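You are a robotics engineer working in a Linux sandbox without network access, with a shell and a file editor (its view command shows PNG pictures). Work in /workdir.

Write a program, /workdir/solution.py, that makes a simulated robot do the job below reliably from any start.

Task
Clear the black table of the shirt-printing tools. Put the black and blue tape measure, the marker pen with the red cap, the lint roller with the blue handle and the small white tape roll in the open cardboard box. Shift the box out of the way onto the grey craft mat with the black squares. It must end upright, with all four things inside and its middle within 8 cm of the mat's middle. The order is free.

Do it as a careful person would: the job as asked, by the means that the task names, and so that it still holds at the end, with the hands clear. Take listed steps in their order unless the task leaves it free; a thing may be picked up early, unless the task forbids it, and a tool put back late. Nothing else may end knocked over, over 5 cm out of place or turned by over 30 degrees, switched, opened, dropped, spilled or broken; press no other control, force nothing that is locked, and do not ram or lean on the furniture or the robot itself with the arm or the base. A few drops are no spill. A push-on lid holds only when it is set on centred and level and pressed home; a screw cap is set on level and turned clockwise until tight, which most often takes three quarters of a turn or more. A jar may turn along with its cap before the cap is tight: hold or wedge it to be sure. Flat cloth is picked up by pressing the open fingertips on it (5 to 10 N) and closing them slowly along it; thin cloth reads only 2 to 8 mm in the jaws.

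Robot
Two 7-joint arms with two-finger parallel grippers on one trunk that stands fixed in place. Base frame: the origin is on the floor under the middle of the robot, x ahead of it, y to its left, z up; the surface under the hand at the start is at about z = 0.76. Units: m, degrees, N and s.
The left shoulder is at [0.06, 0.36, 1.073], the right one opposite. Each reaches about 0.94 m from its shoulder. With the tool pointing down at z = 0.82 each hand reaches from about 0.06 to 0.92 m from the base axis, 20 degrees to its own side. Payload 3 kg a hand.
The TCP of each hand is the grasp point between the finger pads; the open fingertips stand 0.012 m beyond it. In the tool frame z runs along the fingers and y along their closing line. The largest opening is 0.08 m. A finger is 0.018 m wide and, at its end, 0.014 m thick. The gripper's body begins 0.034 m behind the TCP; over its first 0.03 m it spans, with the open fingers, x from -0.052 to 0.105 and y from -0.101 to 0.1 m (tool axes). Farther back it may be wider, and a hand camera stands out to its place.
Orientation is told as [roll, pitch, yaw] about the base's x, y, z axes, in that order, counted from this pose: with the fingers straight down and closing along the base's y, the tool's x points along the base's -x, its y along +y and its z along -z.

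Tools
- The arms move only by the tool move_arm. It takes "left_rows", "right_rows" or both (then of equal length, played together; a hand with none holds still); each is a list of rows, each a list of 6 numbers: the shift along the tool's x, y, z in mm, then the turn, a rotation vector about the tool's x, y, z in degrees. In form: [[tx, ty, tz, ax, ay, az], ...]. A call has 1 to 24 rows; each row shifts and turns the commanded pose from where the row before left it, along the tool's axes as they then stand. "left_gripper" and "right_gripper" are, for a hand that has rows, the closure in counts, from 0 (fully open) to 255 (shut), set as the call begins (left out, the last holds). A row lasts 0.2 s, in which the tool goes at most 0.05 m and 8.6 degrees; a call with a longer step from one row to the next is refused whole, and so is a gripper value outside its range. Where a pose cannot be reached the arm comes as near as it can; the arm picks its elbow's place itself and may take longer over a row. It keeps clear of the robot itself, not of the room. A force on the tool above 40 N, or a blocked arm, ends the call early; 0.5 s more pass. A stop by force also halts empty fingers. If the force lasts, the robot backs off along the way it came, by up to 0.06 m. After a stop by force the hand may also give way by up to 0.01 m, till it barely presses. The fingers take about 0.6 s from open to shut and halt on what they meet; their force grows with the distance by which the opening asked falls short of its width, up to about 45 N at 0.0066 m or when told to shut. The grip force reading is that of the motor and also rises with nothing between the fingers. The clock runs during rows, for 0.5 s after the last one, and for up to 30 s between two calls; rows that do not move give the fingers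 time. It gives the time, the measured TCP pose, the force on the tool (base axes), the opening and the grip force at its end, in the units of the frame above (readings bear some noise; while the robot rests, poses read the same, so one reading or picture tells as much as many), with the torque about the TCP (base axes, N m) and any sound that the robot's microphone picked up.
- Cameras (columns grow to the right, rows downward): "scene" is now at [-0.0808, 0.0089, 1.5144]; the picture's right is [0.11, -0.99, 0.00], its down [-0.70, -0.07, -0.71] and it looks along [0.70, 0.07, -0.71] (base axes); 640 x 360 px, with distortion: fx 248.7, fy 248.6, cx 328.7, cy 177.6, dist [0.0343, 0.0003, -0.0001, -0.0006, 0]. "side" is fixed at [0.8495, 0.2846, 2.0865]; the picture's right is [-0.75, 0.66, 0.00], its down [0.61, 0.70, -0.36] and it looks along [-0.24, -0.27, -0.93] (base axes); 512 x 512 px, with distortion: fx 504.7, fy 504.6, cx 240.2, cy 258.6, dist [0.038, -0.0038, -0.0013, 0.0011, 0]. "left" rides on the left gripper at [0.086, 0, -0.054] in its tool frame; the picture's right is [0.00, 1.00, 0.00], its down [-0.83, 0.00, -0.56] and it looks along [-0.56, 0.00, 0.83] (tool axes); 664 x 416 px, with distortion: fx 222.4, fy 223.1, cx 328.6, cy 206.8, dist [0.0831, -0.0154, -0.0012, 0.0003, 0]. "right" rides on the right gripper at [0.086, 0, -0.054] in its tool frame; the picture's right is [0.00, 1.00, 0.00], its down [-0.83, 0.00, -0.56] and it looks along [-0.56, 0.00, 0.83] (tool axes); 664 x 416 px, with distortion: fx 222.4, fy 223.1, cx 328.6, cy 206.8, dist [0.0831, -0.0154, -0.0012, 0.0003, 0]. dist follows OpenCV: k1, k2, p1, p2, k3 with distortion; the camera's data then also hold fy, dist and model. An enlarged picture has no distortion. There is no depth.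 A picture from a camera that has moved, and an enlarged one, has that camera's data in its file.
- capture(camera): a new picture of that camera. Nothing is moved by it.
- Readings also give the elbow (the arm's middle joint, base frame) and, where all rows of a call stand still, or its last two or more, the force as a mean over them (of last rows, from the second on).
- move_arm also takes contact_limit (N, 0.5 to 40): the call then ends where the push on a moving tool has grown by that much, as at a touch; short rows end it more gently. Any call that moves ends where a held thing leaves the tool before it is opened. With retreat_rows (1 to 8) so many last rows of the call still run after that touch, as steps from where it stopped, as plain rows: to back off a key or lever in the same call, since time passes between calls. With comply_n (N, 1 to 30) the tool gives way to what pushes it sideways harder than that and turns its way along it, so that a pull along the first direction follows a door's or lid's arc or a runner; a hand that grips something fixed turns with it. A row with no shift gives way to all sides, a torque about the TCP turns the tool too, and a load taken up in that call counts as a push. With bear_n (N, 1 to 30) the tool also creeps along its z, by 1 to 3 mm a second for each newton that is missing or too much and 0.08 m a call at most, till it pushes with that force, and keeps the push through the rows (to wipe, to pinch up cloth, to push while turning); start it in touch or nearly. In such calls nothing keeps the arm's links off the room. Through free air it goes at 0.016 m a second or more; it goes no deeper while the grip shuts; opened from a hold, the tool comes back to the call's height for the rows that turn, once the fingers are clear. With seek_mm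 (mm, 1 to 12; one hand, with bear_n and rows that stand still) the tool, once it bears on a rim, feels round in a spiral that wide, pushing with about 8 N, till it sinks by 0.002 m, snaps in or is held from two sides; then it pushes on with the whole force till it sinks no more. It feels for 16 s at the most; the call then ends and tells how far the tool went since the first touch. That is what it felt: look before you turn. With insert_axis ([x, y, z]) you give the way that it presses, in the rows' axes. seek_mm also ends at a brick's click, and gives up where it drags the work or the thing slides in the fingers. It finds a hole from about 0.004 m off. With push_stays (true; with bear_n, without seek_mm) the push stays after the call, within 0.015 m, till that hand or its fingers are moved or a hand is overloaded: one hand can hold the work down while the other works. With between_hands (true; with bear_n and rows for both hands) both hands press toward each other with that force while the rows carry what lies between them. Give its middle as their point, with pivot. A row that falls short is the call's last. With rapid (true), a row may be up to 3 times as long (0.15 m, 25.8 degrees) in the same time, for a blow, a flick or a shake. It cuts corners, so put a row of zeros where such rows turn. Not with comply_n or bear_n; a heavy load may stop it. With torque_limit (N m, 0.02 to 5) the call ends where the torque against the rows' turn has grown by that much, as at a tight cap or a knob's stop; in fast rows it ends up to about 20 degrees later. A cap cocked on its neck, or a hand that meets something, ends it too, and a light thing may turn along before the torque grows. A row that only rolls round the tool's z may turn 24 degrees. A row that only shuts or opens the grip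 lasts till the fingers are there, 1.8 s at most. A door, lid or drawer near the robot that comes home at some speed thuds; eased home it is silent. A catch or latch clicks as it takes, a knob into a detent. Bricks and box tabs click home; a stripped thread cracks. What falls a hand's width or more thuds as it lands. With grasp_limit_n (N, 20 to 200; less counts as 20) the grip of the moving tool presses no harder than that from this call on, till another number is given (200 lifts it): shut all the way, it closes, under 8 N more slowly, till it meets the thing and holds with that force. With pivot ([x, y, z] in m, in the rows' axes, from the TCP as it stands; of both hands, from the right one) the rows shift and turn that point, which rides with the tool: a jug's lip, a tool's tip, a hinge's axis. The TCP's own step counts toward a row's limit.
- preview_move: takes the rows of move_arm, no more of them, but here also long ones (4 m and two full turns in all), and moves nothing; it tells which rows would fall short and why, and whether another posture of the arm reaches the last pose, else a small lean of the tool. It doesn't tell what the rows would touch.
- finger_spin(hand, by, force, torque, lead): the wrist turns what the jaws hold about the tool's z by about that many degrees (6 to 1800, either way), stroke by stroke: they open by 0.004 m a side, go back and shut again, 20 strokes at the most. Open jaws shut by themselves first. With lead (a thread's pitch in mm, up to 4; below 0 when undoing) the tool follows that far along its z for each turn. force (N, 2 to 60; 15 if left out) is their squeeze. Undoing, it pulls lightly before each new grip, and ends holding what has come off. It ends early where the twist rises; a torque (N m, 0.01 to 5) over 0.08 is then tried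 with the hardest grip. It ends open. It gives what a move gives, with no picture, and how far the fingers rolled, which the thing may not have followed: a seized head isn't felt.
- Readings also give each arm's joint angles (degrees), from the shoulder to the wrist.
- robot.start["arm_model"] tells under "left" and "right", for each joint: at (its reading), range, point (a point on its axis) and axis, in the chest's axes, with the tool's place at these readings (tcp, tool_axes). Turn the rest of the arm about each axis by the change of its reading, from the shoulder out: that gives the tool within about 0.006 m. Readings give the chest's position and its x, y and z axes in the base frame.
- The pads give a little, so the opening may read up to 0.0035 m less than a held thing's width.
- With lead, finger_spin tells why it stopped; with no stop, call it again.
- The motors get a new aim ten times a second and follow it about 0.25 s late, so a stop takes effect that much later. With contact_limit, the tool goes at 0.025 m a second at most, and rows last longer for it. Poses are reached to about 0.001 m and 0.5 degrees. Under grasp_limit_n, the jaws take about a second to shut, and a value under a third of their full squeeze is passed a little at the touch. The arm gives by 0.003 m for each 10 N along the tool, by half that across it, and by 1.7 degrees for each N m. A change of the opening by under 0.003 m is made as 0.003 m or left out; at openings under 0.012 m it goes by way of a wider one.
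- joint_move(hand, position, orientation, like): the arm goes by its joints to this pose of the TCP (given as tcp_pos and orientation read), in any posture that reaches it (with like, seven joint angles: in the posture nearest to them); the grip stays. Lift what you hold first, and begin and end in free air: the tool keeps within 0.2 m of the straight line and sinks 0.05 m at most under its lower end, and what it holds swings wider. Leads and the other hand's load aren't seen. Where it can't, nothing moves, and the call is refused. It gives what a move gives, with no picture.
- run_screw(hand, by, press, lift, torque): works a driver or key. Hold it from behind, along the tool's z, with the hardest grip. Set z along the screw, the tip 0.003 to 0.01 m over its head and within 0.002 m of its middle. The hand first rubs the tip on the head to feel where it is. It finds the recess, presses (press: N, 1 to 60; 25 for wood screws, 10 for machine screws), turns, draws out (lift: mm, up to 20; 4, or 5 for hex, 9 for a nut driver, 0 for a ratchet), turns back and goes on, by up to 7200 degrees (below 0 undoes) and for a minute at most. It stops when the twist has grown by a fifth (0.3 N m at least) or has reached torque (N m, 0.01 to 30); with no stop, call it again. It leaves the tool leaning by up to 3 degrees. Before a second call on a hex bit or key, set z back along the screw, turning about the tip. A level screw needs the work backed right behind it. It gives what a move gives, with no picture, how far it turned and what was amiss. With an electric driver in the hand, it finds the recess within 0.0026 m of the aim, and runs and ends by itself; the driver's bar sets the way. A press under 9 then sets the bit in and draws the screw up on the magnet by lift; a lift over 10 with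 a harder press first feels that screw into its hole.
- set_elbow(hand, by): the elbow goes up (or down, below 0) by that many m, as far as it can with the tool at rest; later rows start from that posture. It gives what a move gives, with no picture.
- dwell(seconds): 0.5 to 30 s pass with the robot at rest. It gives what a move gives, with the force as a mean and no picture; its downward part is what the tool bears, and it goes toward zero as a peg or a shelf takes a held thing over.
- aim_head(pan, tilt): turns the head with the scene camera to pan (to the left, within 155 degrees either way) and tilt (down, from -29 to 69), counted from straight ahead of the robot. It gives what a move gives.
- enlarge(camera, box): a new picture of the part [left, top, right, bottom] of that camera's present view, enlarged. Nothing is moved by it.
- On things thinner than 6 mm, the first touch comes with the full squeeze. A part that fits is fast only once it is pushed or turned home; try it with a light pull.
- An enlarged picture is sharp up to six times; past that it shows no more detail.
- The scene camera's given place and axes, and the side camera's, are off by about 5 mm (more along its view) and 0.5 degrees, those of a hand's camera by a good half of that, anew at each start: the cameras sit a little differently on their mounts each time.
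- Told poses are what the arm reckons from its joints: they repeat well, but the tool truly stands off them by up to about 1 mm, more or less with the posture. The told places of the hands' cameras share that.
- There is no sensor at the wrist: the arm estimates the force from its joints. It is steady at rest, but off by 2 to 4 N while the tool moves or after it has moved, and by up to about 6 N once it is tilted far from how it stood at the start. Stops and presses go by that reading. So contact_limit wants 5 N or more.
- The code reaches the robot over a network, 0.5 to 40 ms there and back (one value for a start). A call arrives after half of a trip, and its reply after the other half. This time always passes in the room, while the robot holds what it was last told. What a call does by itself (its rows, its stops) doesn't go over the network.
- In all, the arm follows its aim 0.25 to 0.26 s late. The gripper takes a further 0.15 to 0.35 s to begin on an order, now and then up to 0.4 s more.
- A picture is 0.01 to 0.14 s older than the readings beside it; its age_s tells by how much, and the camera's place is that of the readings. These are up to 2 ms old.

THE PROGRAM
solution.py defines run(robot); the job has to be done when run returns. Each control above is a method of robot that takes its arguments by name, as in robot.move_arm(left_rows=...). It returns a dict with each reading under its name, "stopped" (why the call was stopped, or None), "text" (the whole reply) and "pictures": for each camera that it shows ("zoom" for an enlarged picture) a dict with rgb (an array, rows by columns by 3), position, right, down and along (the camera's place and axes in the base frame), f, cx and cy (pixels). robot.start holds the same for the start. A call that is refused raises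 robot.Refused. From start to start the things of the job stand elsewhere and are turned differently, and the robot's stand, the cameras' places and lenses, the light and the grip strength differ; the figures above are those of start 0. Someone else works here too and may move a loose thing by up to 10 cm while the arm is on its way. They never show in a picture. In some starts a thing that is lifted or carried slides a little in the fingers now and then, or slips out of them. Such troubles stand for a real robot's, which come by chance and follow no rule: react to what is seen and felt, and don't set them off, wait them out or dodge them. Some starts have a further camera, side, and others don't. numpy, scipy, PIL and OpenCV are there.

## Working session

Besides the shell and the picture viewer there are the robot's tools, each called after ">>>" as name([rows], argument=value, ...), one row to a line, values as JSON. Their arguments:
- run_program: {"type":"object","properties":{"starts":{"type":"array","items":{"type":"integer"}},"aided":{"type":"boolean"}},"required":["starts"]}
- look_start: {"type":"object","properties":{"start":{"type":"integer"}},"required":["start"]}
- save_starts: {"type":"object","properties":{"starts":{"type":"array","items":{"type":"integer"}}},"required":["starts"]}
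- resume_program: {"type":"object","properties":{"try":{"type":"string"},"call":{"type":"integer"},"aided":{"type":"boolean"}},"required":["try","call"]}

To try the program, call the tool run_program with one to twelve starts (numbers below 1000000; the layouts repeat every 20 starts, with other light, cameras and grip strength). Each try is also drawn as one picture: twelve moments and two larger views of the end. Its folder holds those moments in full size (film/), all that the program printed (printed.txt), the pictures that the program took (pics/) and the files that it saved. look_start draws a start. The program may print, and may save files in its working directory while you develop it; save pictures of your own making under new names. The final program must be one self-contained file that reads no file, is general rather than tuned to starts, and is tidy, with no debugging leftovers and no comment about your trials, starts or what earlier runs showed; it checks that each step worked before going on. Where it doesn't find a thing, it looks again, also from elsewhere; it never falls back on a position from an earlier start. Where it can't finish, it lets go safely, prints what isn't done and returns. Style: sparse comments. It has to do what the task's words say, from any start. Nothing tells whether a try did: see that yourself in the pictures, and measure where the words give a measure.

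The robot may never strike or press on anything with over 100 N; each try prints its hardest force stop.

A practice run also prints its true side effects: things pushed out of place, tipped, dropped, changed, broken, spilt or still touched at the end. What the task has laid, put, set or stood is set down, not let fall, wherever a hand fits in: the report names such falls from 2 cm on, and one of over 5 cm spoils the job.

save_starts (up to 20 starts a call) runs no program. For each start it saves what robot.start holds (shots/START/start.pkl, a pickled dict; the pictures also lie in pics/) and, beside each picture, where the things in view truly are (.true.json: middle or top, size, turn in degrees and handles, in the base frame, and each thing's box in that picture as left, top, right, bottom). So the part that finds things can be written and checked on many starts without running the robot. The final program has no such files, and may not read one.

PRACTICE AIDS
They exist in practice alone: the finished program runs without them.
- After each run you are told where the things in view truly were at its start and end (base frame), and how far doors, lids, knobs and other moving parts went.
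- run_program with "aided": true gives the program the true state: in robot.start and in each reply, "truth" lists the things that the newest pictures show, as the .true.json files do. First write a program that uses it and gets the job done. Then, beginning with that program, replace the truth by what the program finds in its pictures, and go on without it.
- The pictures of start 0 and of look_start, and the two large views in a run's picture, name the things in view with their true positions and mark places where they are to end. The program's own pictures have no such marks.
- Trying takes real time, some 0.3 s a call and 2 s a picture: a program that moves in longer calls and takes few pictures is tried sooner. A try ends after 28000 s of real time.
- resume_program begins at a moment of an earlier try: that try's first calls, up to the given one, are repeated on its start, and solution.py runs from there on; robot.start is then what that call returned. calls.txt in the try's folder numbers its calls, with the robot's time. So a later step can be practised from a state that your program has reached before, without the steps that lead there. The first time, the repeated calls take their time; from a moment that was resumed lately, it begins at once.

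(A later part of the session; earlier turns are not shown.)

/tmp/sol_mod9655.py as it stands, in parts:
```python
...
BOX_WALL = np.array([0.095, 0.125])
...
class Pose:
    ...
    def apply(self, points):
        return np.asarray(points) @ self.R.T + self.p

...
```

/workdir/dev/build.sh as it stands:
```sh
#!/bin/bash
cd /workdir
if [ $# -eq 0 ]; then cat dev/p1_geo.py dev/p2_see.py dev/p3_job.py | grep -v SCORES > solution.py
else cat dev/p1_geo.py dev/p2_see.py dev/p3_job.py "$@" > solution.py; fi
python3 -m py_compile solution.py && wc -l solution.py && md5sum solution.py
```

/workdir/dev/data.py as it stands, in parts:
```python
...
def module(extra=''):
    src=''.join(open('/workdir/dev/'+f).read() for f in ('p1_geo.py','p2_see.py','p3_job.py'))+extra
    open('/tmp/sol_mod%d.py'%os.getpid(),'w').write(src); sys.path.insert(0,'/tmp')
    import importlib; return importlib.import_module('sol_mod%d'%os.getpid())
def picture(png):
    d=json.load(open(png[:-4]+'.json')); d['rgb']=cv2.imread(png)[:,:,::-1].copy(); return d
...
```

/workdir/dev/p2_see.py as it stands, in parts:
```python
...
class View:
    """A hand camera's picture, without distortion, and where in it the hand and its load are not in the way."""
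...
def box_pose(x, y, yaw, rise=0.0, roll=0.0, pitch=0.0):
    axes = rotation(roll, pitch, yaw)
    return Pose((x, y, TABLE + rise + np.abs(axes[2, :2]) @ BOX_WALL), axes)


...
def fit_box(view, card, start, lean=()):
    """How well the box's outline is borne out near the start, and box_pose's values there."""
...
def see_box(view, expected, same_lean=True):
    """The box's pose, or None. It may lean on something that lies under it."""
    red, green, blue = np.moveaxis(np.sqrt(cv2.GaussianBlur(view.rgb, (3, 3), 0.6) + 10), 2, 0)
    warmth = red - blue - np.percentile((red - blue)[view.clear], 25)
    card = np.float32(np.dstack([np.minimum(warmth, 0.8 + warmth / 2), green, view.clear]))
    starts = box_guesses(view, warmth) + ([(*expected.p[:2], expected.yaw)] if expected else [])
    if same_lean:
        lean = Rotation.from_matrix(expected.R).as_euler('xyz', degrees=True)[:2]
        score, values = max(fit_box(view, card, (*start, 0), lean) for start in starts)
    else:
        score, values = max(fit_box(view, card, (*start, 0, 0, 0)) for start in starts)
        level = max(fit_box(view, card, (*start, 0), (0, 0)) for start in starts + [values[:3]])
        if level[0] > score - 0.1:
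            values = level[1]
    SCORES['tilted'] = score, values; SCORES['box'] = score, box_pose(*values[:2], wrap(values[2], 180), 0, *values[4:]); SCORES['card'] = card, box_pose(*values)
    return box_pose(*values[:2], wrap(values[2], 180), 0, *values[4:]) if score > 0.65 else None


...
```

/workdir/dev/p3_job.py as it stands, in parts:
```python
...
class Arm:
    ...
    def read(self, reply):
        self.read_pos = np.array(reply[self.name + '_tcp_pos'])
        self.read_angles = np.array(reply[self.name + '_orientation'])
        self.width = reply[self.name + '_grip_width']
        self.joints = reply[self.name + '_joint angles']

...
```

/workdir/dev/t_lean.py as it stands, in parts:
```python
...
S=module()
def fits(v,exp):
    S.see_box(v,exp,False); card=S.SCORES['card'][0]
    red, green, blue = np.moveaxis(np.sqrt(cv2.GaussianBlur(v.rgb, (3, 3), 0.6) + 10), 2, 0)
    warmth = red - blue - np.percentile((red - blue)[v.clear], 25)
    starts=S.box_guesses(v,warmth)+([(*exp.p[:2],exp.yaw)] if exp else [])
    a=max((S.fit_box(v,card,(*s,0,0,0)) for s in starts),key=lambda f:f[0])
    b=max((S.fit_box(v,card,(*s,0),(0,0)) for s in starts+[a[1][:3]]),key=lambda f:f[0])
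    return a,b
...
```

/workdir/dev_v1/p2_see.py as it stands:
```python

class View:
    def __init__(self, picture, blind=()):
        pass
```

```bash
cd /workdir && ls -la /tmp/lean.pkl && cat > /tmp/r2.py <<'E'
import pickle,numpy as np
np.set_printoptions(precision=3,suppress=True,linewidth=200)
R=[r for r in pickle.load(open('/tmp/lean.pkl','rb')) if max(r['a'][0],r['b'][0])>0.65]
print(len(R), sorted({r['id'][:3] for r in R}))
for lab,G in (('leaning',[r for r in R if r['tilt']>2]),('level',[r for r in R if r['tilt']<=2])):
    print(lab,len(G)); P=[0,2,10,50,90,98,100]
    for k,f in dict(truetilt=lambda r:r['tilt'],sa=lambda r:r['a'][0],sb=lambda r:r['b'][0],tilt=lambda r:np.hypot(*r['a'][1][4:]),roll=lambda r:r['a'][1][4],pitch=lambda r:r['a'][1][5],rise_a=lambda r:r['a'][1][3],rise_b=lambda r:r['b'][1][3],da=lambda r:r['da'],db=lambda r:r['db']).items(): print('  ',k,np.percentile([f(r) for r in G],P))
for r in R:
    t=np.hypot(*r['a'][1][4:])
    if r['tilt']>2 or t>3: print(r['id'],'T%.1f'%r['tilt'],'a %.2f'%r['a'][0],np.round(r['a'][1][3:],3),'b %.2f %.3f'%(r['b'][0],r['b'][1][3]),'d %.0f %.0f'%(r['da'],r['db']))
E
python3 /tmp/r2.py | head -150; python3 /tmp/v.py
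```

```text
-rw-r--r-- 1 agent agent 113147 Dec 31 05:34 /tmp/lean.pkl
363 ['014', '017', '018', '022', '023', '024']
leaning 46
   truetilt [3. 3. 4. 5. 6. 6. 6.]
   sa [0.925 0.95  0.962 0.983 0.992 1.    1.   ]
   sb [0.707 0.722 0.737 0.843 0.975 0.985 0.992]
   tilt [2.871 3.016 3.562 5.068 6.394 6.693 6.836]
   roll [-0.314 -0.2   -0.     2.822  4.612  5.386  5.487]
   pitch [-0.569 -0.293 -0.148  3.338  6.176  6.483  6.836]
   rise_a [-0.009 -0.008 -0.005 -0.001  0.004  0.006  0.006]
   rise_b [0.001 0.002 0.004 0.01  0.014 0.017 0.017]
   da [ 0.267  0.406  1.423  5.628 10.621 12.8   13.894]
   db [ 0.904  0.922  2.072  5.757 10.132 16.535 37.182]
level 317
   truetilt [0. 0. 0. 1. 1. 1. 1.]
   sa [0.87  0.912 0.967 1.    1.    1.    1.   ]
   sb [0.878 0.918 0.962 1.    1.    1.    1.   ]
   tilt [0.003 0.053 0.244 0.785 1.404 1.835 3.663]
   roll [-1.716 -0.904 -0.318  0.416  1.198  1.645  2.982]
   pitch [-2.531 -1.296 -0.904 -0.358  0.216  0.515  0.762]
   rise_a [-0.013 -0.007 -0.005 -0.     0.002  0.005  0.007]
   rise_b [-0.007 -0.006 -0.003  0.001  0.005  0.008  0.009]
   da [0.102 0.232 0.588 1.742 4.435 5.939 7.131]
   db [0.138 0.242 0.54  1.529 4.289 6.176 8.33 ]
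014s20#1 T3.0 a 0.97 [0.    3.342 0.917] b 0.96 0.008 d 6 2
014s21#1 T6.0 a 0.99 [ 0.004 -0.314  6.083] b 0.74 0.015 d 4 7
014s26#1 T6.0 a 0.99 [-0.001  0.801  5.829] b 0.76 0.010 d 0 3
014s29#1 T4.0 a 0.99 [ 0.004  4.074 -0.569] b 0.84 0.013 d 6 1
014s29#2 T4.0 a 0.98 [0.004 4.836 0.16 ] b 0.98 0.013 d 6 1
014s31#1 T4.0 a 0.99 [-0.008  4.426 -0.262] b 0.85 0.001 d 9 6
014s31#5 T1.0 a 1.00 [-0.013  2.982 -2.128] b 0.98 -0.004 d 6 3
014s31#41 T1.0 a 0.99 [-0.012  1.725 -2.531] b 0.99 -0.004 d 1 1
014s36#1 T5.0 a 0.99 [-0.007  4.46  -0.158] b 0.84 0.002 d 14 12
017s40#1 T3.0 a 0.97 [0.006 3.431 1.023] b 0.95 0.014 d 6 3
017s41#1 T6.0 a 1.00 [-0.009 -0.003  6.836] b 0.78 0.004 d 5 14
017s41#2 T6.0 a 0.99 [-0.008  0.187  6.167] b 0.74 0.002 d 5 8
017s46#1 T6.0 a 0.98 [ 0.006 -0.188  5.877] b 0.82 0.017 d 2 2
017s46#2 T6.0 a 0.98 [0.001 2.778 6.037] b 0.77 0.017 d 4 1
017s49#1 T4.0 a 0.93 [ 0.003  4.391 -0.198] b 0.86 0.012 d 10 7
017s49#2 T4.0 a 0.98 [0.002 4.583 0.123] b 0.98 0.011 d 9 6
017s51#1 T4.0 a 0.98 [-0.001  5.487  0.183] b 0.98 0.010 d 9 8
018s52#1 T6.0 a 0.96 [-0.002  2.564  6.165] b 0.74 0.014 d 3 2
018s54#1 T4.0 a 0.99 [0.001 2.363 3.645] b 0.91 0.014 d 3 4
018s54#2 T4.0 a 0.97 [-0.001  3.258  4.273] b 0.85 0.013 d 3 4
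018s55#1 T5.0 a 1.00 [0.001 0.436 5.775] b 0.78 0.011 d 4 6
018s56#1 T5.0 a 0.97 [ 0.002  4.536 -0.225] b 0.97 0.011 d 11 8
018s56#5 T4.0 a 0.98 [0.003 3.761 0.198] b 0.88 0.010 d 10 8
018s56#6 T4.0 a 0.97 [0.005 2.866 0.177] b 0.96 0.011 d 9 5
018s57#1 T4.0 a 0.96 [-0.004  4.3    0.   ] b 0.97 0.005 d 8 6
018s58#1 T6.0 a 0.97 [0.    0.731 6.443] b 0.82 0.010 d 3 4
018s58#2 T6.0 a 0.98 [-0.001  0.95   6.418] b 0.78 0.014 d 3 37
018s60#1 T3.0 a 0.96 [0.001 3.948 1.576] b 0.89 0.010 d 8 7
018s61#1 T6.0 a 0.99 [0.001 0.748 6.184] b 0.71 0.012 d 2 5
022s72#1 T6.0 a 0.97 [-0.002  0.687  6.115] b 0.72 0.011 d 1 3
022s74#1 T4.0 a 0.95 [-0.003 -0.     3.032] b 0.94 0.002 d 9 10
022s75#1 T5.0 a 0.98 [-0.001  0.349  5.149] b 0.82 0.008 d 6 7
022s76#1 T5.0 a 0.99 [-0.003  4.336 -0.138] b 0.84 0.006 d 13 12
022s77#1 T4.0 a 1.00 [-0.001  3.733  0.197] b 0.87 0.007 d 7 8
022s77#2 T4.0 a 0.99 [-0.     3.641  0.367] b 0.98 0.007 d 8 8
023s78#1 T6.0 a 0.96 [-0.004  0.097  5.839] b 0.83 0.003 d 1 3
023s78#2 T6.0 a 0.97 [-0.005  0.087  5.939] b 0.75 0.006 d 0 3
023s80#1 T3.0 a 0.97 [-0.004  3.344  1.174] b 0.97 0.005 d 4 2
023s81#1 T6.0 a 0.98 [-0.002 -0.002  6.303] b 0.75 0.009 d 2 5
023s86#1 T6.0 a 0.99 [-0.    -0.     5.714] b 0.74 0.009 d 1 4
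023s89#1 T4.0 a 0.99 [-0.004  4.836 -0.035] b 0.98 0.006 d 11 9
024s91#1 T4.0 a 0.98 [ 0.001  4.641 -0.106] b 0.99 0.011 d 9 8
024s92#1 T6.0 a 0.97 [-0.001  0.802  6.052] b 0.72 0.010 d 3 4
024s94#1 T4.0 a 0.99 [-0.002  1.523  4.765] b 0.76 0.011 d 6 7
024s95#1 T5.0 a 0.97 [-0.     0.787  5.073] b 0.81 0.010 d 4 2
024s96#1 T5.0 a 0.98 [-0.003  5.375  0.224] b 0.93 0.007 d 11 10
024s97#1 T4.0 a 0.98 [-0.     3.504  0.065] b 0.98 0.007 d 8 7
024s98#1 T6.0 a 0.99 [-0.002  0.     6.085] b 0.74 0.009 d 4 5
33 [0.62  0.137 1.149] 1.0 [ 0.619  0.048  2.333 -0.     0.     0.   ]
34 [0.55  0.047 1.095] 0.92 [6.250e-01 4.700e-02 2.325e+00 1.000e-03 0.000e+00 0.000e+00]
35 [0.524 0.042 0.96 ] 0.86 [6.220e-01 5.300e-02 3.704e+00 2.000e-03 0.000e+00 0.000e+00]
36 [0.562 0.055 1.095] 0.89 [6.240e-01 4.700e-02 2.379e+00 1.000e-03 0.000e+00 0.000e+00]
37 [0.524 0.043 0.957] 0.86 [6.220e-01 5.500e-02 3.728e+00 2.000e-03 0.000e+00 0.000e+00]
38 [0.558 0.053 1.095] 0.98 [6.260e-01 4.600e-02 2.241e+00 2.000e-03 0.000e+00 0.000e+00]
39 [0.525 0.042 0.956] 0.9 [6.220e-01 5.400e-02 4.061e+00 2.000e-03 0.000e+00 0.000e+00]
40 [0.558 0.051 1.096] 0.91 [6.250e-01 4.700e-02 2.604e+00 1.000e-03 0.000e+00 0.000e+00]
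41 [0.524 0.043 0.957] 0.86 [6.220e-01 5.400e-02 3.635e+00 2.000e-03 0.000e+00 0.000e+00]
42 [0.56  0.053 1.096] 0.93 [0.625 0.047 2.539 0.    0.    0.   ]
43 [0.524 0.042 0.958] 0.85 [6.220e-01 5.400e-02 3.795e+00 2.000e-03 0.000e+00 0.000e+00]
```

```bash
cd /workdir && cp /tmp/lean.pkl /tmp/lean_old.pkl && time python3 dev/t_lean.py 'runs/027_*' && cp /tmp/lean.pkl /tmp/lean_027.pkl && cat > /tmp/v2.py <<'E'
import sys; sys.path.insert(0,'/workdir/dev')
from t_lean import *
run='/workdir/runs/026_start211'
pics=[p for p in sorted(glob.glob(run+'/pics/*.png'),key=lambda p:int(os.path.basename(p).split('_')[0])) if not os.path.basename(p).startswith('000_')]
def view(p,width):
    d=picture(p); r,dn,al=[np.array(d[k]) for k in('right','down','along')]
    x=-0.83*dn-0.56*al; z=-0.56*dn+0.83*al; x/=np.linalg.norm(x); z/=np.linalg.norm(z)
    R=np.column_stack([x,r,z])@S.TOOL_DOWN
    tcp=np.array(d['position'])-R@S.CAMERA_IN_HAND
    d={k:(np.array(v) if k in('position','right','down','along') else v) for k,v in d.items()}
    return S.View(d,types.SimpleNamespace(width=width,frame=S.Pose(tcp,R),load=None,camera_shift=np.zeros(3))),tcp
exp=S.box_pose(0.622,0.049,2); R=[]
for k,p in list(enumerate(pics))[33:]:
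    v,tcp=view(p,0.07)
    if tcp[2]<0.97: continue
    a,b=fits(v,exp); R.append(dict(id='026s211#%d'%k,tilt=0,a=a,b=b,da=0,db=0)); print(k,round(a[0],2),np.round(a[1],3),round(b[0],2),np.round(b[1],3))
pickle.dump(R,open('/tmp/lean_211.pkl','wb'))
E
python3 /tmp/v2.py; cp /tmp/lean_027.pkl /tmp/lean.pkl; python3 /tmp/r2.py | tail -30
```

```text
33 1.0 [ 0.623  0.052  4.031 -0.011  3.208 -2.543] 0.99 [ 0.619  0.048  2.333 -0.     0.     0.   ]
34 0.92 [ 0.637  0.055 -0.258 -0.015  5.882 -4.847] 0.97 [6.250e-01 4.700e-02 2.325e+00 1.000e-03 0.000e+00 0.000e+00]
36 0.89 [ 0.63   0.047  1.881 -0.004  0.    -2.773] 0.92 [6.240e-01 4.700e-02 2.379e+00 1.000e-03 0.000e+00 0.000e+00]
38 0.98 [ 0.633  0.052  0.694 -0.009  3.733 -3.161] 0.9 [6.260e-01 4.600e-02 2.241e+00 2.000e-03 0.000e+00 0.000e+00]
40 0.91 [ 0.635  0.054  0.058 -0.013  4.983 -4.375] 0.94 [6.240e-01 4.700e-02 2.636e+00 1.000e-03 0.000e+00 0.000e+00]
42 0.93 [ 0.634  0.053  0.453 -0.011  4.28  -3.744] 0.95 [0.624 0.047 2.503 0.    0.    0.   ]
44 0.93 [ 0.635  0.054  0.309 -0.011  4.548 -3.84 ] 0.96 [6.250e-01 4.700e-02 2.566e+00 1.000e-03 0.000e+00 0.000e+00]
46 0.92 [ 0.636  0.054  0.188 -0.013  4.607 -4.389] 0.92 [6.250e-01 4.700e-02 2.573e+00 1.000e-03 0.000e+00 0.000e+00]
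48 0.95 [ 0.633  0.053  0.578 -0.01   3.906 -3.219] 0.93 [6.24e-01 4.70e-02 2.50e+00 1.00e-03 0.00e+00 0.00e+00]
50 0.93 [ 0.634  0.053  0.276 -0.011  4.502 -3.686] 0.91 [6.250e-01 4.700e-02 2.139e+00 2.000e-03 0.000e+00 0.000e+00]
52 0.94 [ 0.634  0.054  0.305 -0.011  4.445 -3.645] 0.9 [0.626 0.046 2.037 0.003 0.    0.   ]
54 0.93 [ 0.633  0.053  0.486 -0.01   4.089 -3.48 ] 0.93 [6.240e-01 4.700e-02 2.583e+00 1.000e-03 0.000e+00 0.000e+00]
   pitch [-0.31  -0.288 -0.215  4.599  6.04   6.103  6.119]
   rise_a [-0.002 -0.002 -0.001  0.     0.004  0.009  0.01 ]
   rise_b [0.    0.001 0.006 0.011 0.015 0.018 0.019]
   da [ 1.108  1.163  1.516  4.417 11.197 26.723 31.884]
   db [ 0.531  0.689  1.255  2.543  7.067 30.326 38.295]
level 42
   truetilt [0. 0. 0. 1. 1. 1. 1.]
   sa [0.922 0.93  0.947 1.    1.    1.    1.   ]
   sb [0.908 0.912 0.953 1.    1.    1.    1.   ]
   tilt [0.199 0.216 0.422 1.005 1.458 1.754 2.356]
   roll [-0.955 -0.619 -0.349  0.642  1.173  1.587  2.303]
   pitch [-1.312 -1.136 -0.982 -0.545  0.111  0.408  0.495]
   rise_a [-0.003 -0.003 -0.002  0.001  0.004  0.008  0.009]
   rise_b [-0.001 -0.001 -0.001  0.003  0.007  0.01   0.012]
   da [0.309 0.318 0.506 1.534 3.653 5.776 6.096]
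   db [0.113 0.177 0.541 1.315 4.062 5.267 6.572]
027s100#1 T3.0 a 0.97 [0.005 4.035 1.195] b 0.97 0.015 d 4 2
027s101#1 T6.0 a 0.98 [0.001 0.753 6.119] b 0.72 0.013 d 3 1
027s106#1 T6.0 a 0.98 [0.    0.967 6.059] b 0.70 0.012 d 3 4
027s109#1 T4.0 a 0.97 [ 0.01   4.247 -0.185] b 0.97 0.019 d 6 1
027s111#1 T4.0 a 0.99 [-0.001  4.7    0.141] b 0.98 0.009 d 9 6
027s112#1 T6.0 a 0.98 [-0.     1.096  5.914] b 0.71 0.011 d 3 2
027s114#1 T4.0 a 0.97 [0.002 2.062 3.977] b 0.93 0.013 d 5 2
027s115#1 T5.0 a 0.98 [0.001 0.102 5.327] b 0.85 0.012 d 1 2
027s115#2 T5.0 a 0.97 [-0.001  1.309  5.22 ] b 0.79 0.011 d 2 2
027s116#1 T5.0 a 0.97 [ 0.    4.91 -0.31] b 0.97 0.009 d 12 8
027s117#1 T4.0 a 0.68 [0.    0.832 5.317] b 0.58 0.000 d 32 38
027s117#2 T4.0 a 0.99 [-0.002  3.816 -0.227] b 0.84 0.004 d 9 6
027s118#1 T6.0 a 0.98 [ 0.004 -0.833  5.995] b 0.71 0.016 d 1 3
027s211#1 T4.0 a 0.97 [-0.    4.68  0.01] b 0.97 0.009 d 8 4
real	0m15.448s
user	0m29.738s
sys	0m0.199s
```

```bash
cd /workdir && cat > /tmp/r3.py <<'E'
import pickle,numpy as np,sys
sys.path.insert(0,'/workdir/dev')
from data import *
S=module()
np.set_printoptions(precision=1,suppress=True,linewidth=200)
R=[r for f in('old','027','211') for r in pickle.load(open('/tmp/lean_%s.pkl'%f,'rb')) if r['a'][0]>0.65]
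G=[-S.BOX_WALL[0]-0.001,0,0.16]
for th in (2.5,3,4):
  for k in (0,10,15,20,30):
    dz=[];false=[]
    for r in R:
        a,b=r['a'],r['b']; t=np.hypot(*a[1][4:])
        level=t<th or (k and b[0]-k*abs(b[1][3])>a[0]-k*abs(a[1][3]))
        if r['tilt']>2:
            if level: dz.append(1000*(S.box_pose(*a[1][:3],0,*a[1][4:]).apply(G)[2]-S.RIM))
        elif not level: false.append(r['id'])
    print(th,k,'missed leans dz',np.sort(dz),'false',len(false),false[:3])
E
python3 /tmp/r3.py
```

```text
2.5 0 missed leans dz [] false 15 ['014s25#5', '014s31#5', '014s31#41']
2.5 10 missed leans dz [9.9] false 1 ['026s211#38']
2.5 15 missed leans dz [9.9] false 0 []
2.5 20 missed leans dz [9.9] false 0 []
2.5 30 missed leans dz [9.2 9.9] false 0 []
3 0 missed leans dz [6.6] false 13 ['014s31#5', '014s31#41', '026s211#33']
3 10 missed leans dz [6.6 9.9] false 1 ['026s211#38']
3 15 missed leans dz [6.6 9.9] false 0 []
3 20 missed leans dz [6.6 9.9] false 0 []
3 30 missed leans dz [6.6 9.2 9.9] false 0 []
4 0 missed leans dz [ 6.6  7.6  8.   8.5  8.5  8.8  9.9 10.1 10.6 10.9] false 11 ['026s211#33', '026s211#34', '026s211#38']
4 10 missed leans dz [ 6.6  7.6  8.   8.5  8.5  8.8  9.9 10.1 10.6 10.9] false 1 ['026s211#38']
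4 15 missed leans dz [ 6.6  7.6  8.   8.5  8.5  8.8  9.9 10.1 10.6 10.9] false 0 []
4 20 missed leans dz [ 6.6  7.6  8.   8.5  8.5  8.8  9.9 10.1 10.6 10.9] false 0 []
4 30 missed leans dz [ 6.6  7.6  8.   8.5  8.5  8.8  9.2  9.9 10.1 10.6 10.9] false 0 []
```

```bash
cd /workdir && grep -n "take_box\|box " runs/027_start211/moves.txt | head -20 | cut -c1-330; grep -h "take_box" runs/027_*/moves.txt | grep -i "force\|chang" | cut -c1-300
```

```text
4:      box 1.00 [-2.1 -0.1] yaw -0.9 tilt 0.0 true (-90.0, 4)
8:      box 0.97 [ 2.5 -2.6] yaw 0.6 tilt 0.0 true (-90.0, 4)
18:31.2 swing<take_box left 12 {'left_gripper': 32} [0.3947 0.1029 1.0109] [0.0, 0.0, -89.5] w=0.07 F=[0.0, 1.0, 0.6] q=[16, -18, 22, 147, 8, 51, -59]  
19:32.8 take_box<bring_box left 2 {'left_gripper': 32} [0.3951 0.102  0.9505] [0.0, 0.0, -89.5] w=0.07 F=[0.9, 1.4, 0.1] q=[15, -11, 23, 150, 7, 40, -57]  
20:   look #4 take_box<bring_box
21:      box 0.92 [-2.8 10. ] yaw 0.1 tilt 0.0 true (-90.0, 4)
22:36.8 take_box<bring_box left 15 {'contact_limit': 8} [0.3955 0.1018 0.8961] [0.0, 0.0, -89.5] w=0.07 F=[-0.9, 1.6, 2.0] q=[14, -3, 24, 152, 2, 31, -53] stopped in row 15 (left hand): the force on the tool passed its limit at 40 N (the reading 
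23:37.5 take_box<bring_box left 1 {} [0.3948 0.102  0.9003] [-0.1, 0.0, -89.5] w=0.07 F=[-1.1, 1.5, -1.3] q=[14, -3, 24, 152, 3, 31, -54]  
24:38.8 grip<take_box left 1 {'left_gripper': 255} [0.3948 0.102  0.9002] [-0.3, 0.1, -89.5] w=0.0158 F=[-0.3, 1.3, -1.0] q=[14, -3, 24, 152, 3, 32, -54]  
25:40.0 carry_box<bring_box left 3 {} [0.3951 0.1025 0.9287] [-0.1, 0.0, -89.6] w=0.0158 F=[1.0, 0.5, -1.9] q=[15, -8, 23, 151, 5, 36, -56]  
26:40.9 carry_box<bring_box left 2 {} [0.4239 0.0824 0.9286] [-0.2, 0.0, -90.0] w=0.0158 F=[-0.7, 3.2, -1.8] q=[14, -2, 23, 145, 2, 37, -54]  
27:42.0 carry_box<bring_box left 2 {} [0.4574 0.062  0.9291] [-0.2, 0.0, -90.0] w=0.0158 F=[-0.3, 1.5, -2.1] q=[14, 4, 23, 137, -2, 39, -51]  
28:43.1 carry_box<bring_box left 2 {} [0.4896 0.0408 0.9287] [-0.2, 0.0, -90.0] w=0.0158 F=[0.9, 1.6, -0.9] q=[14, 10, 22, 129, -6, 41, -50]  
29:44.0 carry_box<bring_box left 2 {} [0.5225 0.0207 0.928 ] [-0.2, 0.0, -90.0] w=0.0158 F=[0.1, 1.6, -0.1] q=[15, 16, 21, 121, -8, 44, -48]  
30:46.9 carry_box<bring_box left 12 {'contact_limit': 8} [0.5225 0.0206 0.8949] [-0.1, -0.4, -90.1] w=0.0158 F=[-0.6, 3.1, 3.0] q=[16, 20, 20, 122, -10, 40, -47]  
31:48.4 grip<bring_box left 1 {'left_gripper': 32} [0.5219 0.0203 0.8939] [0.0, 0.1, -90.1] w=0.0697 F=[1.1, 1.5, 0.5] q=[16, 20, 20, 122, -11, 40, -46]  
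35:      box 1.00 [ 3.6 -2.3] yaw -0.4 tilt 0.0 true (-90.0, 1)
39:      box 1.00 [ 4.1 -2.2] yaw -0.3 tilt 0.0 true (-90.0, 1)
42:      box 0.99 [-2.4  1.3] yaw -0.5 tilt 0.0 true (-90.0, 1)
56:      box 0.98 [ 0.8 -1.1] yaw -0.2 tilt 0.0 true (-90.0, 1)
36.5 take_box<bring_box left 15 {'contact_limit': 8} [0.4015 0.0651 0.8949] [0.2, 0.1, -91.1] w=0.0699 F=[-1.0, -0.8, 0.8] q=[17, 2, 23, 147, -2, 31, -49] stopped in row 15 (left hand): the force on the tool changed by as much as was asked; the  
34.7 take_box<bring_box left 15 {'contact_limit': 8} [0.4482 0.1619 0.8953] [0.0, 0.1, -91.2] w=0.0701 F=[-2.1, 1.2, 2.8] q=[11, 0, 16, 150, 0, 31, -64] stopped in row 15 (left hand): the force on the tool changed by as much as was asked; the  
35.0 take_box<bring_box left 15 {'contact_limit': 8} [0.3922 0.1032 0.8965] [0.0, -0.1, -89.8] w=0.07 F=[-0.2, -0.5, 4.7] q=[12, -3, 26, 152, 3, 30, -54] stopped in row 15 (left hand): the force on the tool changed by as much as was asked; the  
37.7 take_box<bring_box left 15 {'contact_limit': 8} [0.452  0.1081 0.9013] [-0.1, 0.1, -89.1] w=0.0699 F=[0.1, -1.1, -1.2] q=[7, 3, 25, 144, -3, 34, -54] stopped in row 15 (left hand): the force on the tool changed by as much as was asked; the  
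36.8 take_box<bring_box left 15 {'contact_limit': 8} [0.3955 0.1018 0.8961] [0.0, 0.0, -89.5] w=0.07 F=[-0.9, 1.6, 2.0] q=[14, -3, 24, 152, 2, 31, -53] stopped in row 15 (left hand): the force on the tool passed its limit at 40 N (the reading 
```

```bash
cd /workdir && python3 - <<'E'
p='dev/p2_see.py'; s=open(p).read()
old="""        score, values = max(fit_box(view, card, (*start, 0, 0, 0)) for start in starts)
        level = max(fit_box(view, card, (*start, 0), (0, 0)) for start in starts + [values[:3]])
        if level[0] > score - 0.1:
            values = level[1]
"""
new="""        leaning = max(fit_box(view, card, (*start, 0, 0, 0)) for start in starts)
        level = max(fit_box(view, card, (*start, 0), (0, 0)) for start in starts + [leaning[1][:3]])
        fits = [level, leaning] if np.hypot(*leaning[1][4:]) > 2.5 else [level]
        # A fit that has the box hover over the table or sink into it counts for less.
        score, values = max(fits, key=lambda fit: fit[0] - 15 * abs(fit[1][3]))
"""
assert old in s; open(p,'w').write(s.replace(old,new))
E
echo "{'now':[]}" > /tmp/variants.txt; python3 /tmp/v.py; time python3 dev/t_box2.py 2 'runs/02[347]_*'; bash dev/build.sh dev/hook_log.py
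```

```text
33 [0.62  0.137 1.149] 0.99 [ 0.619  0.048  2.333 -0.     0.     0.   ]
34 [0.55  0.047 1.095] 0.97 [6.250e-01 4.700e-02 2.325e+00 1.000e-03 0.000e+00 0.000e+00]
35 [0.524 0.042 0.96 ] 0.86 [6.220e-01 5.300e-02 3.704e+00 2.000e-03 0.000e+00 0.000e+00]
36 [0.562 0.055 1.095] 0.92 [6.240e-01 4.700e-02 2.379e+00 1.000e-03 0.000e+00 0.000e+00]
37 [0.524 0.043 0.957] 0.86 [6.220e-01 5.500e-02 3.728e+00 2.000e-03 0.000e+00 0.000e+00]
38 [0.558 0.053 1.095] 0.9 [6.260e-01 4.600e-02 2.241e+00 2.000e-03 0.000e+00 0.000e+00]
39 [0.525 0.042 0.956] 0.9 [6.220e-01 5.400e-02 4.061e+00 2.000e-03 0.000e+00 0.000e+00]
40 [0.558 0.051 1.096] 0.94 [6.250e-01 4.700e-02 2.604e+00 1.000e-03 0.000e+00 0.000e+00]
41 [0.524 0.043 0.957] 0.86 [6.220e-01 5.400e-02 3.635e+00 2.000e-03 0.000e+00 0.000e+00]
42 [0.56  0.053 1.096] 0.95 [0.625 0.047 2.539 0.    0.    0.   ]
43 [0.524 0.042 0.958] 0.85 [6.220e-01 5.400e-02 3.795e+00 2.000e-03 0.000e+00 0.000e+00]
405
adjust_camera 71
   now      ok 71 false 0 score [0.9  0.92 0.97 1.  ] d [2.72 4.72 8.99] yaw 0.7
find_mat 17
   now      ok 13 false 2 score [0.92 0.92 0.93 0.98] d [1.83 3.18 7.68] yaw 0.9
look_over 138
   now      ok 133 false 1 score [0.   0.91 0.97 1.  ] d [1.59 3.97 6.55] yaw 0.7
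stow 115
   now      ok 115 false 0 score [0.78 0.88 0.95 0.99] d [1.4  3.38 6.75] yaw 1.0
stow lint 13
   now      ok 13 false 0 score [0.86 0.87 0.88 0.99] d [1.26 2.26 2.6 ] yaw 0.7
stow mark 10
   now      ok 10 false 0 score [0.96 0.96 0.97 0.98] d [1.47 1.94 2.43] yaw 0.7
stow tape 9
   now      ok 9 false 0 score [0.96 0.97 0.99 1.  ] d [1.03 2.28 2.86] yaw 0.6
stow whit 8
   now      ok 8 false 0 score [0.97 0.97 0.97 1.  ] d [1.11 1.85 2.69] yaw 0.6
take_box 24
   now      ok 24 false 0 score [0.71 0.8  0.87 0.99] d [ 6.58 10.02 11.03] yaw 1.1
1234 solution.py
32e97827a8014c11f3eedfab7830cf02  solution.py
real	0m46.972s
user	1m31.159s
sys	0m0.911s
```

>>> run_program(starts=[211,120,129,131,134,136,137,123], aided=true)

```text
start 211: the program ran to its end; ended at 327 s after 165 calls; force stops 0; side effects: none; picture: runs/028_start211/film.png
truly, at the start (base frame, m): tape measure middle [0.333, -0.283, 0.793], turned 121.0 degrees; open cardboard box middle [0.485, 0.104, 0.849], turned -90.0 degrees; marker pen middle [0.344, 0.459, 0.769], turned 3.0 degrees; lint roller middle [0.268, 0.05, 0.786], turned -90.0 degrees; white tape roll middle [0.43, 0.243, 0.769], turned 122.0 degrees; craft mat middle [0.89, 0.14, 0.761], turned -90.0 degrees
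truly, at the end (base frame, m): tape measure middle [0.84, 0.123, 0.801], turned 2.0 degrees; open cardboard box middle [0.89, 0.138, 0.842], turned -90.0 degrees; marker pen middle [0.913, 0.066, 0.776], turned 2.0 degrees; lint roller middle [0.886, 0.173, 0.794], turned -46.0 degrees; white tape roll middle [0.948, 0.231, 0.777], turned 126.0 degrees; craft mat middle [0.89, 0.14, 0.761], turned -90.0 degrees; blank fabric patch middle [0.4, 0.57, 0.761], its own corners [[0.357, 0.612, 0.761], [0.363, 0.522, 0.761], [0.443, 0.528, 0.761], [0.437, 0.618, 0.761]], 100% lying open; flower transfer middle [0.57, 0.47, 0.76], its own corners [[0.515, 0.514, 0.76], [0.526, 0.415, 0.76], [0.625, 0.426, 0.76], [0.614, 0.525, 0.76]], 100% lying open; wave transfer middle [0.565, 0.345, 0.76], its own corners [[0.52, 0.399, 0.76], [0.511, 0.3, 0.76], [0.61, 0.291, 0.76], [0.619, 0.39, 0.76]], 100% lying open
truly, parts that move: sticky roll turns from 0 (shut) to 360 (open) degrees: 0 at the start, -0.2 to 0 on the way, -0.2 at the end

start 120: the program ran to its end; ended at 328 s after 166 calls; force stops 0; side effects: none; picture: runs/028_start120/film.png
truly, at the start (base frame, m): tape measure middle [0.348, -0.264, 0.793], turned 29.0 degrees; open cardboard box middle [0.49, 0.06, 0.849], turned -92.0 degrees; marker pen middle [0.358, 0.167, 0.768], turned -167.0 degrees; lint roller middle [0.268, 0.0, 0.786], turned -90.0 degrees; white tape roll middle [0.415, 0.264, 0.769], turned 135.0 degrees; craft mat middle [0.89, 0.09, 0.761], turned -90.0 degrees
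truly, at the end (base frame, m): tape measure middle [0.846, 0.073, 0.801], turned -179.0 degrees; open cardboard box middle [0.89, 0.089, 0.842], turned -89.0 degrees; marker pen middle [0.912, 0.016, 0.776], turned -180.0 degrees; lint roller middle [0.885, 0.124, 0.794], turned -45.0 degrees; white tape roll middle [0.95, 0.18, 0.777], turned 125.0 degrees; craft mat middle [0.89, 0.09, 0.761], turned -90.0 degrees; blank fabric patch middle [0.4, 0.52, 0.761], its own corners [[0.357, 0.562, 0.761], [0.363, 0.472, 0.761], [0.443, 0.478, 0.761], [0.437, 0.568, 0.761]], 100% lying open; flower transfer middle [0.57, 0.42, 0.76], its own corners [[0.515, 0.464, 0.76], [0.526, 0.365, 0.76], [0.625, 0.375, 0.76], [0.615, 0.475, 0.76]], 100% lying open; wave transfer middle [0.565, 0.295, 0.76], its own corners [[0.52, 0.349, 0.76], [0.511, 0.249, 0.76], [0.611, 0.241, 0.76], [0.619, 0.34, 0.76]], 100% lying open
truly, parts that move: sticky roll turns from 0 (shut) to 360 (open) degrees: 0 at the start, -0.3 to 0 on the way, -0.3 at the end

start 129: the program ran to its end; ended at 374 s after 190 calls; force stops 0; side effects: none; picture: runs/028_start129/film.png
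truly, at the start (base frame, m): tape measure middle [0.395, -0.151, 0.793], turned -177.0 degrees; open cardboard box middle [0.535, 0.16, 0.849], turned -91.0 degrees; marker pen middle [0.439, 0.281, 0.77], turned 19.0 degrees; lint roller middle [0.318, 0.1, 0.786], turned -90.0 degrees; white tape roll middle [0.345, 0.53, 0.769], turned -119.0 degrees; craft mat middle [0.94, 0.19, 0.761], turned -90.0 degrees
truly, at the end (base frame, m): tape measure middle [0.88, 0.177, 0.801], turned 0.0 degrees; open cardboard box middle [0.925, 0.191, 0.842], turned -90.0 degrees; marker pen middle [0.945, 0.117, 0.776], turned 0.0 degrees; lint roller middle [0.92, 0.226, 0.794], turned -46.0 degrees; white tape roll middle [0.978, 0.284, 0.777], turned -80.0 degrees; craft mat middle [0.94, 0.19, 0.761], turned -90.0 degrees; blank fabric patch middle [0.45, 0.62, 0.761], its own corners [[0.407, 0.662, 0.761], [0.413, 0.572, 0.761], [0.493, 0.578, 0.761], [0.487, 0.668, 0.761]], 100% lying open
truly, parts that move: sticky roll turns from 0 (shut) to 360 (open) degrees: 0 at the start, -0.2 to 0 on the way, -0.2 at the end
90.7 lift<pick white tape roll [0.4229 0.3993 1.0094] 0.0 the held thing left the tool

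start 131: the program ran to its end; ended at 398 s after 203 calls; force stops 0; side effects: none; picture: runs/028_start131/film.png
truly, at the start (base frame, m): tape measure middle [0.333, -0.283, 0.793], turned 121.0 degrees; open cardboard box middle [0.485, 0.104, 0.849], turned -90.0 degrees; marker pen middle [0.344, 0.459, 0.769], turned 3.0 degrees; lint roller middle [0.268, 0.05, 0.786], turned -90.0 degrees; white tape roll middle [0.43, 0.243, 0.769], turned 122.0 degrees; craft mat middle [0.89, 0.14, 0.761], turned -90.0 degrees
truly, at the end (base frame, m): tape measure middle [0.851, 0.128, 0.801], turned 0.0 degrees; open cardboard box middle [0.891, 0.142, 0.842], turned -90.0 degrees; marker pen middle [0.913, 0.068, 0.776], turned 7.0 degrees; lint roller middle [0.891, 0.18, 0.794], turned -47.0 degrees; white tape roll middle [0.946, 0.234, 0.777], turned 124.0 degrees; craft mat middle [0.89, 0.14, 0.761], turned -90.0 degrees; blank fabric patch middle [0.4, 0.57, 0.761], its own corners [[0.357, 0.612, 0.761], [0.363, 0.522, 0.761], [0.443, 0.528, 0.761], [0.437, 0.618, 0.761]], 100% lying open; flower transfer middle [0.57, 0.47, 0.76], its own corners [[0.515, 0.514, 0.76], [0.526, 0.415, 0.76], [0.625, 0.425, 0.76], [0.615, 0.525, 0.76]], 100% lying open; wave transfer middle [0.565, 0.345, 0.76], its own corners [[0.52, 0.399, 0.76], [0.511, 0.299, 0.76], [0.611, 0.291, 0.76], [0.619, 0.39, 0.76]], 100% lying open
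truly, parts that move: sticky roll turns from 0 (shut) to 360 (open) degrees: 0 at the start, 0 to 0 on the way, 0 at the end
132.0 lift<pick marker pen [0.4421 0.3501 0.9721] 0.0 the held thing left the tool 
263.6 lift<pick tape measure [ 0.3917 -0.2681  0.8831] 0.0 the held thing left the tool

start 134: the program ran to its end; ended at 362 s after 185 calls; force stops 0; side effects: none; picture: runs/028_start134/film.png
truly, at the start (base frame, m): tape measure middle [0.446, -0.116, 0.793], turned 126.0 degrees; open cardboard box middle [0.538, 0.109, 0.85], turned -90.0 degrees; marker pen middle [0.453, 0.198, 0.769], turned -124.0 degrees; lint roller middle [0.318, 0.05, 0.786], turned -90.0 degrees; white tape roll middle [0.351, 0.273, 0.769], turned 25.0 degrees; craft mat middle [0.94, 0.14, 0.761], turned -90.0 degrees
truly, at the end (base frame, m): tape measure middle [0.899, 0.173, 0.819], turned 31.0 degrees; open cardboard box middle [0.913, 0.147, 0.842], turned -90.0 degrees; lint roller middle [0.917, 0.12, 0.798], turned -135.0 degrees; white tape roll middle [0.934, 0.148, 0.777], turned 23.0 degrees; craft mat middle [0.94, 0.14, 0.761], turned -90.0 degrees; blank fabric patch middle [0.45, 0.57, 0.761], its own corners [[0.407, 0.612, 0.761], [0.413, 0.522, 0.761], [0.493, 0.528, 0.761], [0.487, 0.618, 0.761]], 100% lying open
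truly, parts that move: sticky roll turns from 0 (shut) to 360 (open) degrees: 0 at the start, -0.8 to 1.6 on the way, 1.3 at the end
104.4 lower_into_box<set_down white tape roll [0.6908 0.0229 0.9279] 0.0 the held thing left the tool 
230.5 lift<pick tape measure [ 0.4564 -0.104   0.9008] 0.0 the held thing left the tool

start 136: the program ran to its end; ended at 343 s after 180 calls; force stops 0; side effects: none; picture: runs/028_start136/film.png
truly, at the start (base frame, m): tape measure middle [0.304, -0.371, 0.793], turned 43.0 degrees; open cardboard box middle [0.486, 0.103, 0.85], turned -90.0 degrees; marker pen middle [0.384, 0.406, 0.769], turned -72.0 degrees; lint roller middle [0.268, 0.05, 0.786], turned -90.0 degrees; white tape roll middle [0.422, 0.23, 0.769], turned -31.0 degrees; craft mat middle [0.89, 0.14, 0.761], turned -90.0 degrees
truly, at the end (base frame, m): tape measure middle [0.947, 0.182, 0.801], turned 31.0 degrees; open cardboard box middle [0.897, 0.142, 0.842], turned -90.0 degrees; marker pen middle [0.911, 0.136, 0.777], turned -4.0 degrees; lint roller middle [0.89, 0.118, 0.795], turned -47.0 degrees; craft mat middle [0.89, 0.14, 0.761], turned -90.0 degrees; blank fabric patch middle [0.4, 0.57, 0.761], its own corners [[0.357, 0.612, 0.761], [0.363, 0.522, 0.761], [0.443, 0.528, 0.761], [0.437, 0.618, 0.761]], 100% lying open; flower transfer middle [0.57, 0.47, 0.76], its own corners [[0.515, 0.514, 0.76], [0.526, 0.415, 0.76], [0.625, 0.425, 0.76], [0.615, 0.525, 0.76]], 100% lying open; wave transfer middle [0.565, 0.345, 0.76], its own corners [[0.52, 0.399, 0.76], [0.511, 0.299, 0.76], [0.611, 0.291, 0.76], [0.619, 0.39, 0.76]], 100% lying open
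truly, parts that move: sticky roll turns from 0 (shut) to 360 (open) degrees: 0 at the start, -0.5 to 0.8 on the way, 0.2 at the end; heat press handle turns from 0 (shut) to 76 (open) degrees: -0 at the start, -0 to -0 on the way, -0 at the end
132.9 lift<pick marker pen [0.457  0.2914 0.9634] 0.0 the held thing left the tool 
161.1 lower_into_box<set_down marker pen [0.6584 0.0198 0.9702] 0.0 the held thing left the tool

start 137: the program ran to its end; ended at 375 s after 192 calls; force stops 0; side effects: none; picture: runs/028_start137/film.png
truly, at the start (base frame, m): tape measure middle [0.393, -0.202, 0.793], turned 141.0 degrees; open cardboard box middle [0.484, 0.011, 0.849], turned -91.0 degrees; marker pen middle [0.354, 0.141, 0.77], turned 2.0 degrees; lint roller middle [0.267, -0.05, 0.786], turned -90.0 degrees; white tape roll middle [0.369, 0.313, 0.769], turned 169.0 degrees; craft mat middle [0.89, 0.04, 0.761], turned -90.0 degrees
truly, at the end (base frame, m): tape measure middle [0.839, 0.033, 0.801], turned 0.0 degrees; open cardboard box middle [0.878, 0.047, 0.842], turned -90.0 degrees; marker pen middle [0.9, -0.025, 0.776], turned 2.0 degrees; lint roller middle [0.879, 0.082, 0.794], turned -45.0 degrees; white tape roll middle [0.931, 0.141, 0.777], turned 178.0 degrees; craft mat middle [0.89, 0.04, 0.761], turned -90.0 degrees; blank fabric patch middle [0.4, 0.47, 0.761], its own corners [[0.357, 0.512, 0.761], [0.363, 0.422, 0.761], [0.443, 0.428, 0.761], [0.437, 0.518, 0.761]], 100% lying open; flower transfer middle [0.57, 0.37, 0.76], its own corners [[0.515, 0.414, 0.76], [0.526, 0.315, 0.76], [0.625, 0.325, 0.76], [0.615, 0.425, 0.76]], 100% lying open
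truly, parts that move: sticky roll turns from 0 (shut) to 360 (open) degrees: 0 at the start, -1 to 0 on the way, -1 at the end
look 0 find_mat<<module> BOX 0.65 [-43.   42.1]
185.7 lift<pick lint roller [ 0.3145 -0.0456  0.8586] 0.0 the held thing left the tool 
look 19 stow<load_next BOX 0.56 [11.5 -8.2]
look 32 take_box<bring_box BOX 0.92 [ 18.7 -19.2]
look 34 take_box<bring_box BOX 0.95 [ 18.5 -19.2]

start 123: the program ran to its end; ended at 326 s after 166 calls; force stops 0; side effects: none; picture: runs/028_start123/film.png
truly, at the start (base frame, m): tape measure middle [0.389, -0.259, 0.793], turned -19.0 degrees; open cardboard box middle [0.487, 0.108, 0.84], turned -90.0 degrees; marker pen middle [0.341, 0.153, 0.769], turned -63.0 degrees; lint roller middle [0.268, 0.05, 0.786], turned -90.0 degrees; white tape roll middle [0.382, 0.324, 0.769], turned 66.0 degrees; craft mat middle [0.89, 0.14, 0.761], turned -90.0 degrees
truly, at the end (base frame, m): tape measure middle [0.844, 0.126, 0.801], turned -179.0 degrees; open cardboard box middle [0.892, 0.142, 0.842], turned -90.0 degrees; marker pen middle [0.913, 0.069, 0.776], turned 1.0 degrees; lint roller middle [0.889, 0.174, 0.794], turned -46.0 degrees; white tape roll middle [0.946, 0.235, 0.777], turned 74.0 degrees; craft mat middle [0.89, 0.14, 0.761], turned -90.0 degrees; blank fabric patch middle [0.4, 0.57, 0.761], its own corners [[0.357, 0.612, 0.761], [0.363, 0.522, 0.761], [0.443, 0.528, 0.761], [0.437, 0.618, 0.761]], 100% lying open; flower transfer middle [0.57, 0.47, 0.76], its own corners [[0.515, 0.514, 0.76], [0.526, 0.415, 0.76], [0.625, 0.425, 0.76], [0.615, 0.525, 0.76]], 100% lying open; wave transfer middle [0.565, 0.345, 0.76], its own corners [[0.52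, 0.399, 0.76], [0.511, 0.299, 0.76], [0.611, 0.291, 0.76], [0.619, 0.39, 0.76]], 100% lying open
truly, parts that move: sticky roll turns from 0 (shut) to 360 (open) degrees: 0 at the start, -0.2 to 0 on the way, -0.2 at the end
look 11 WRONG tape m 0.78* d21
```

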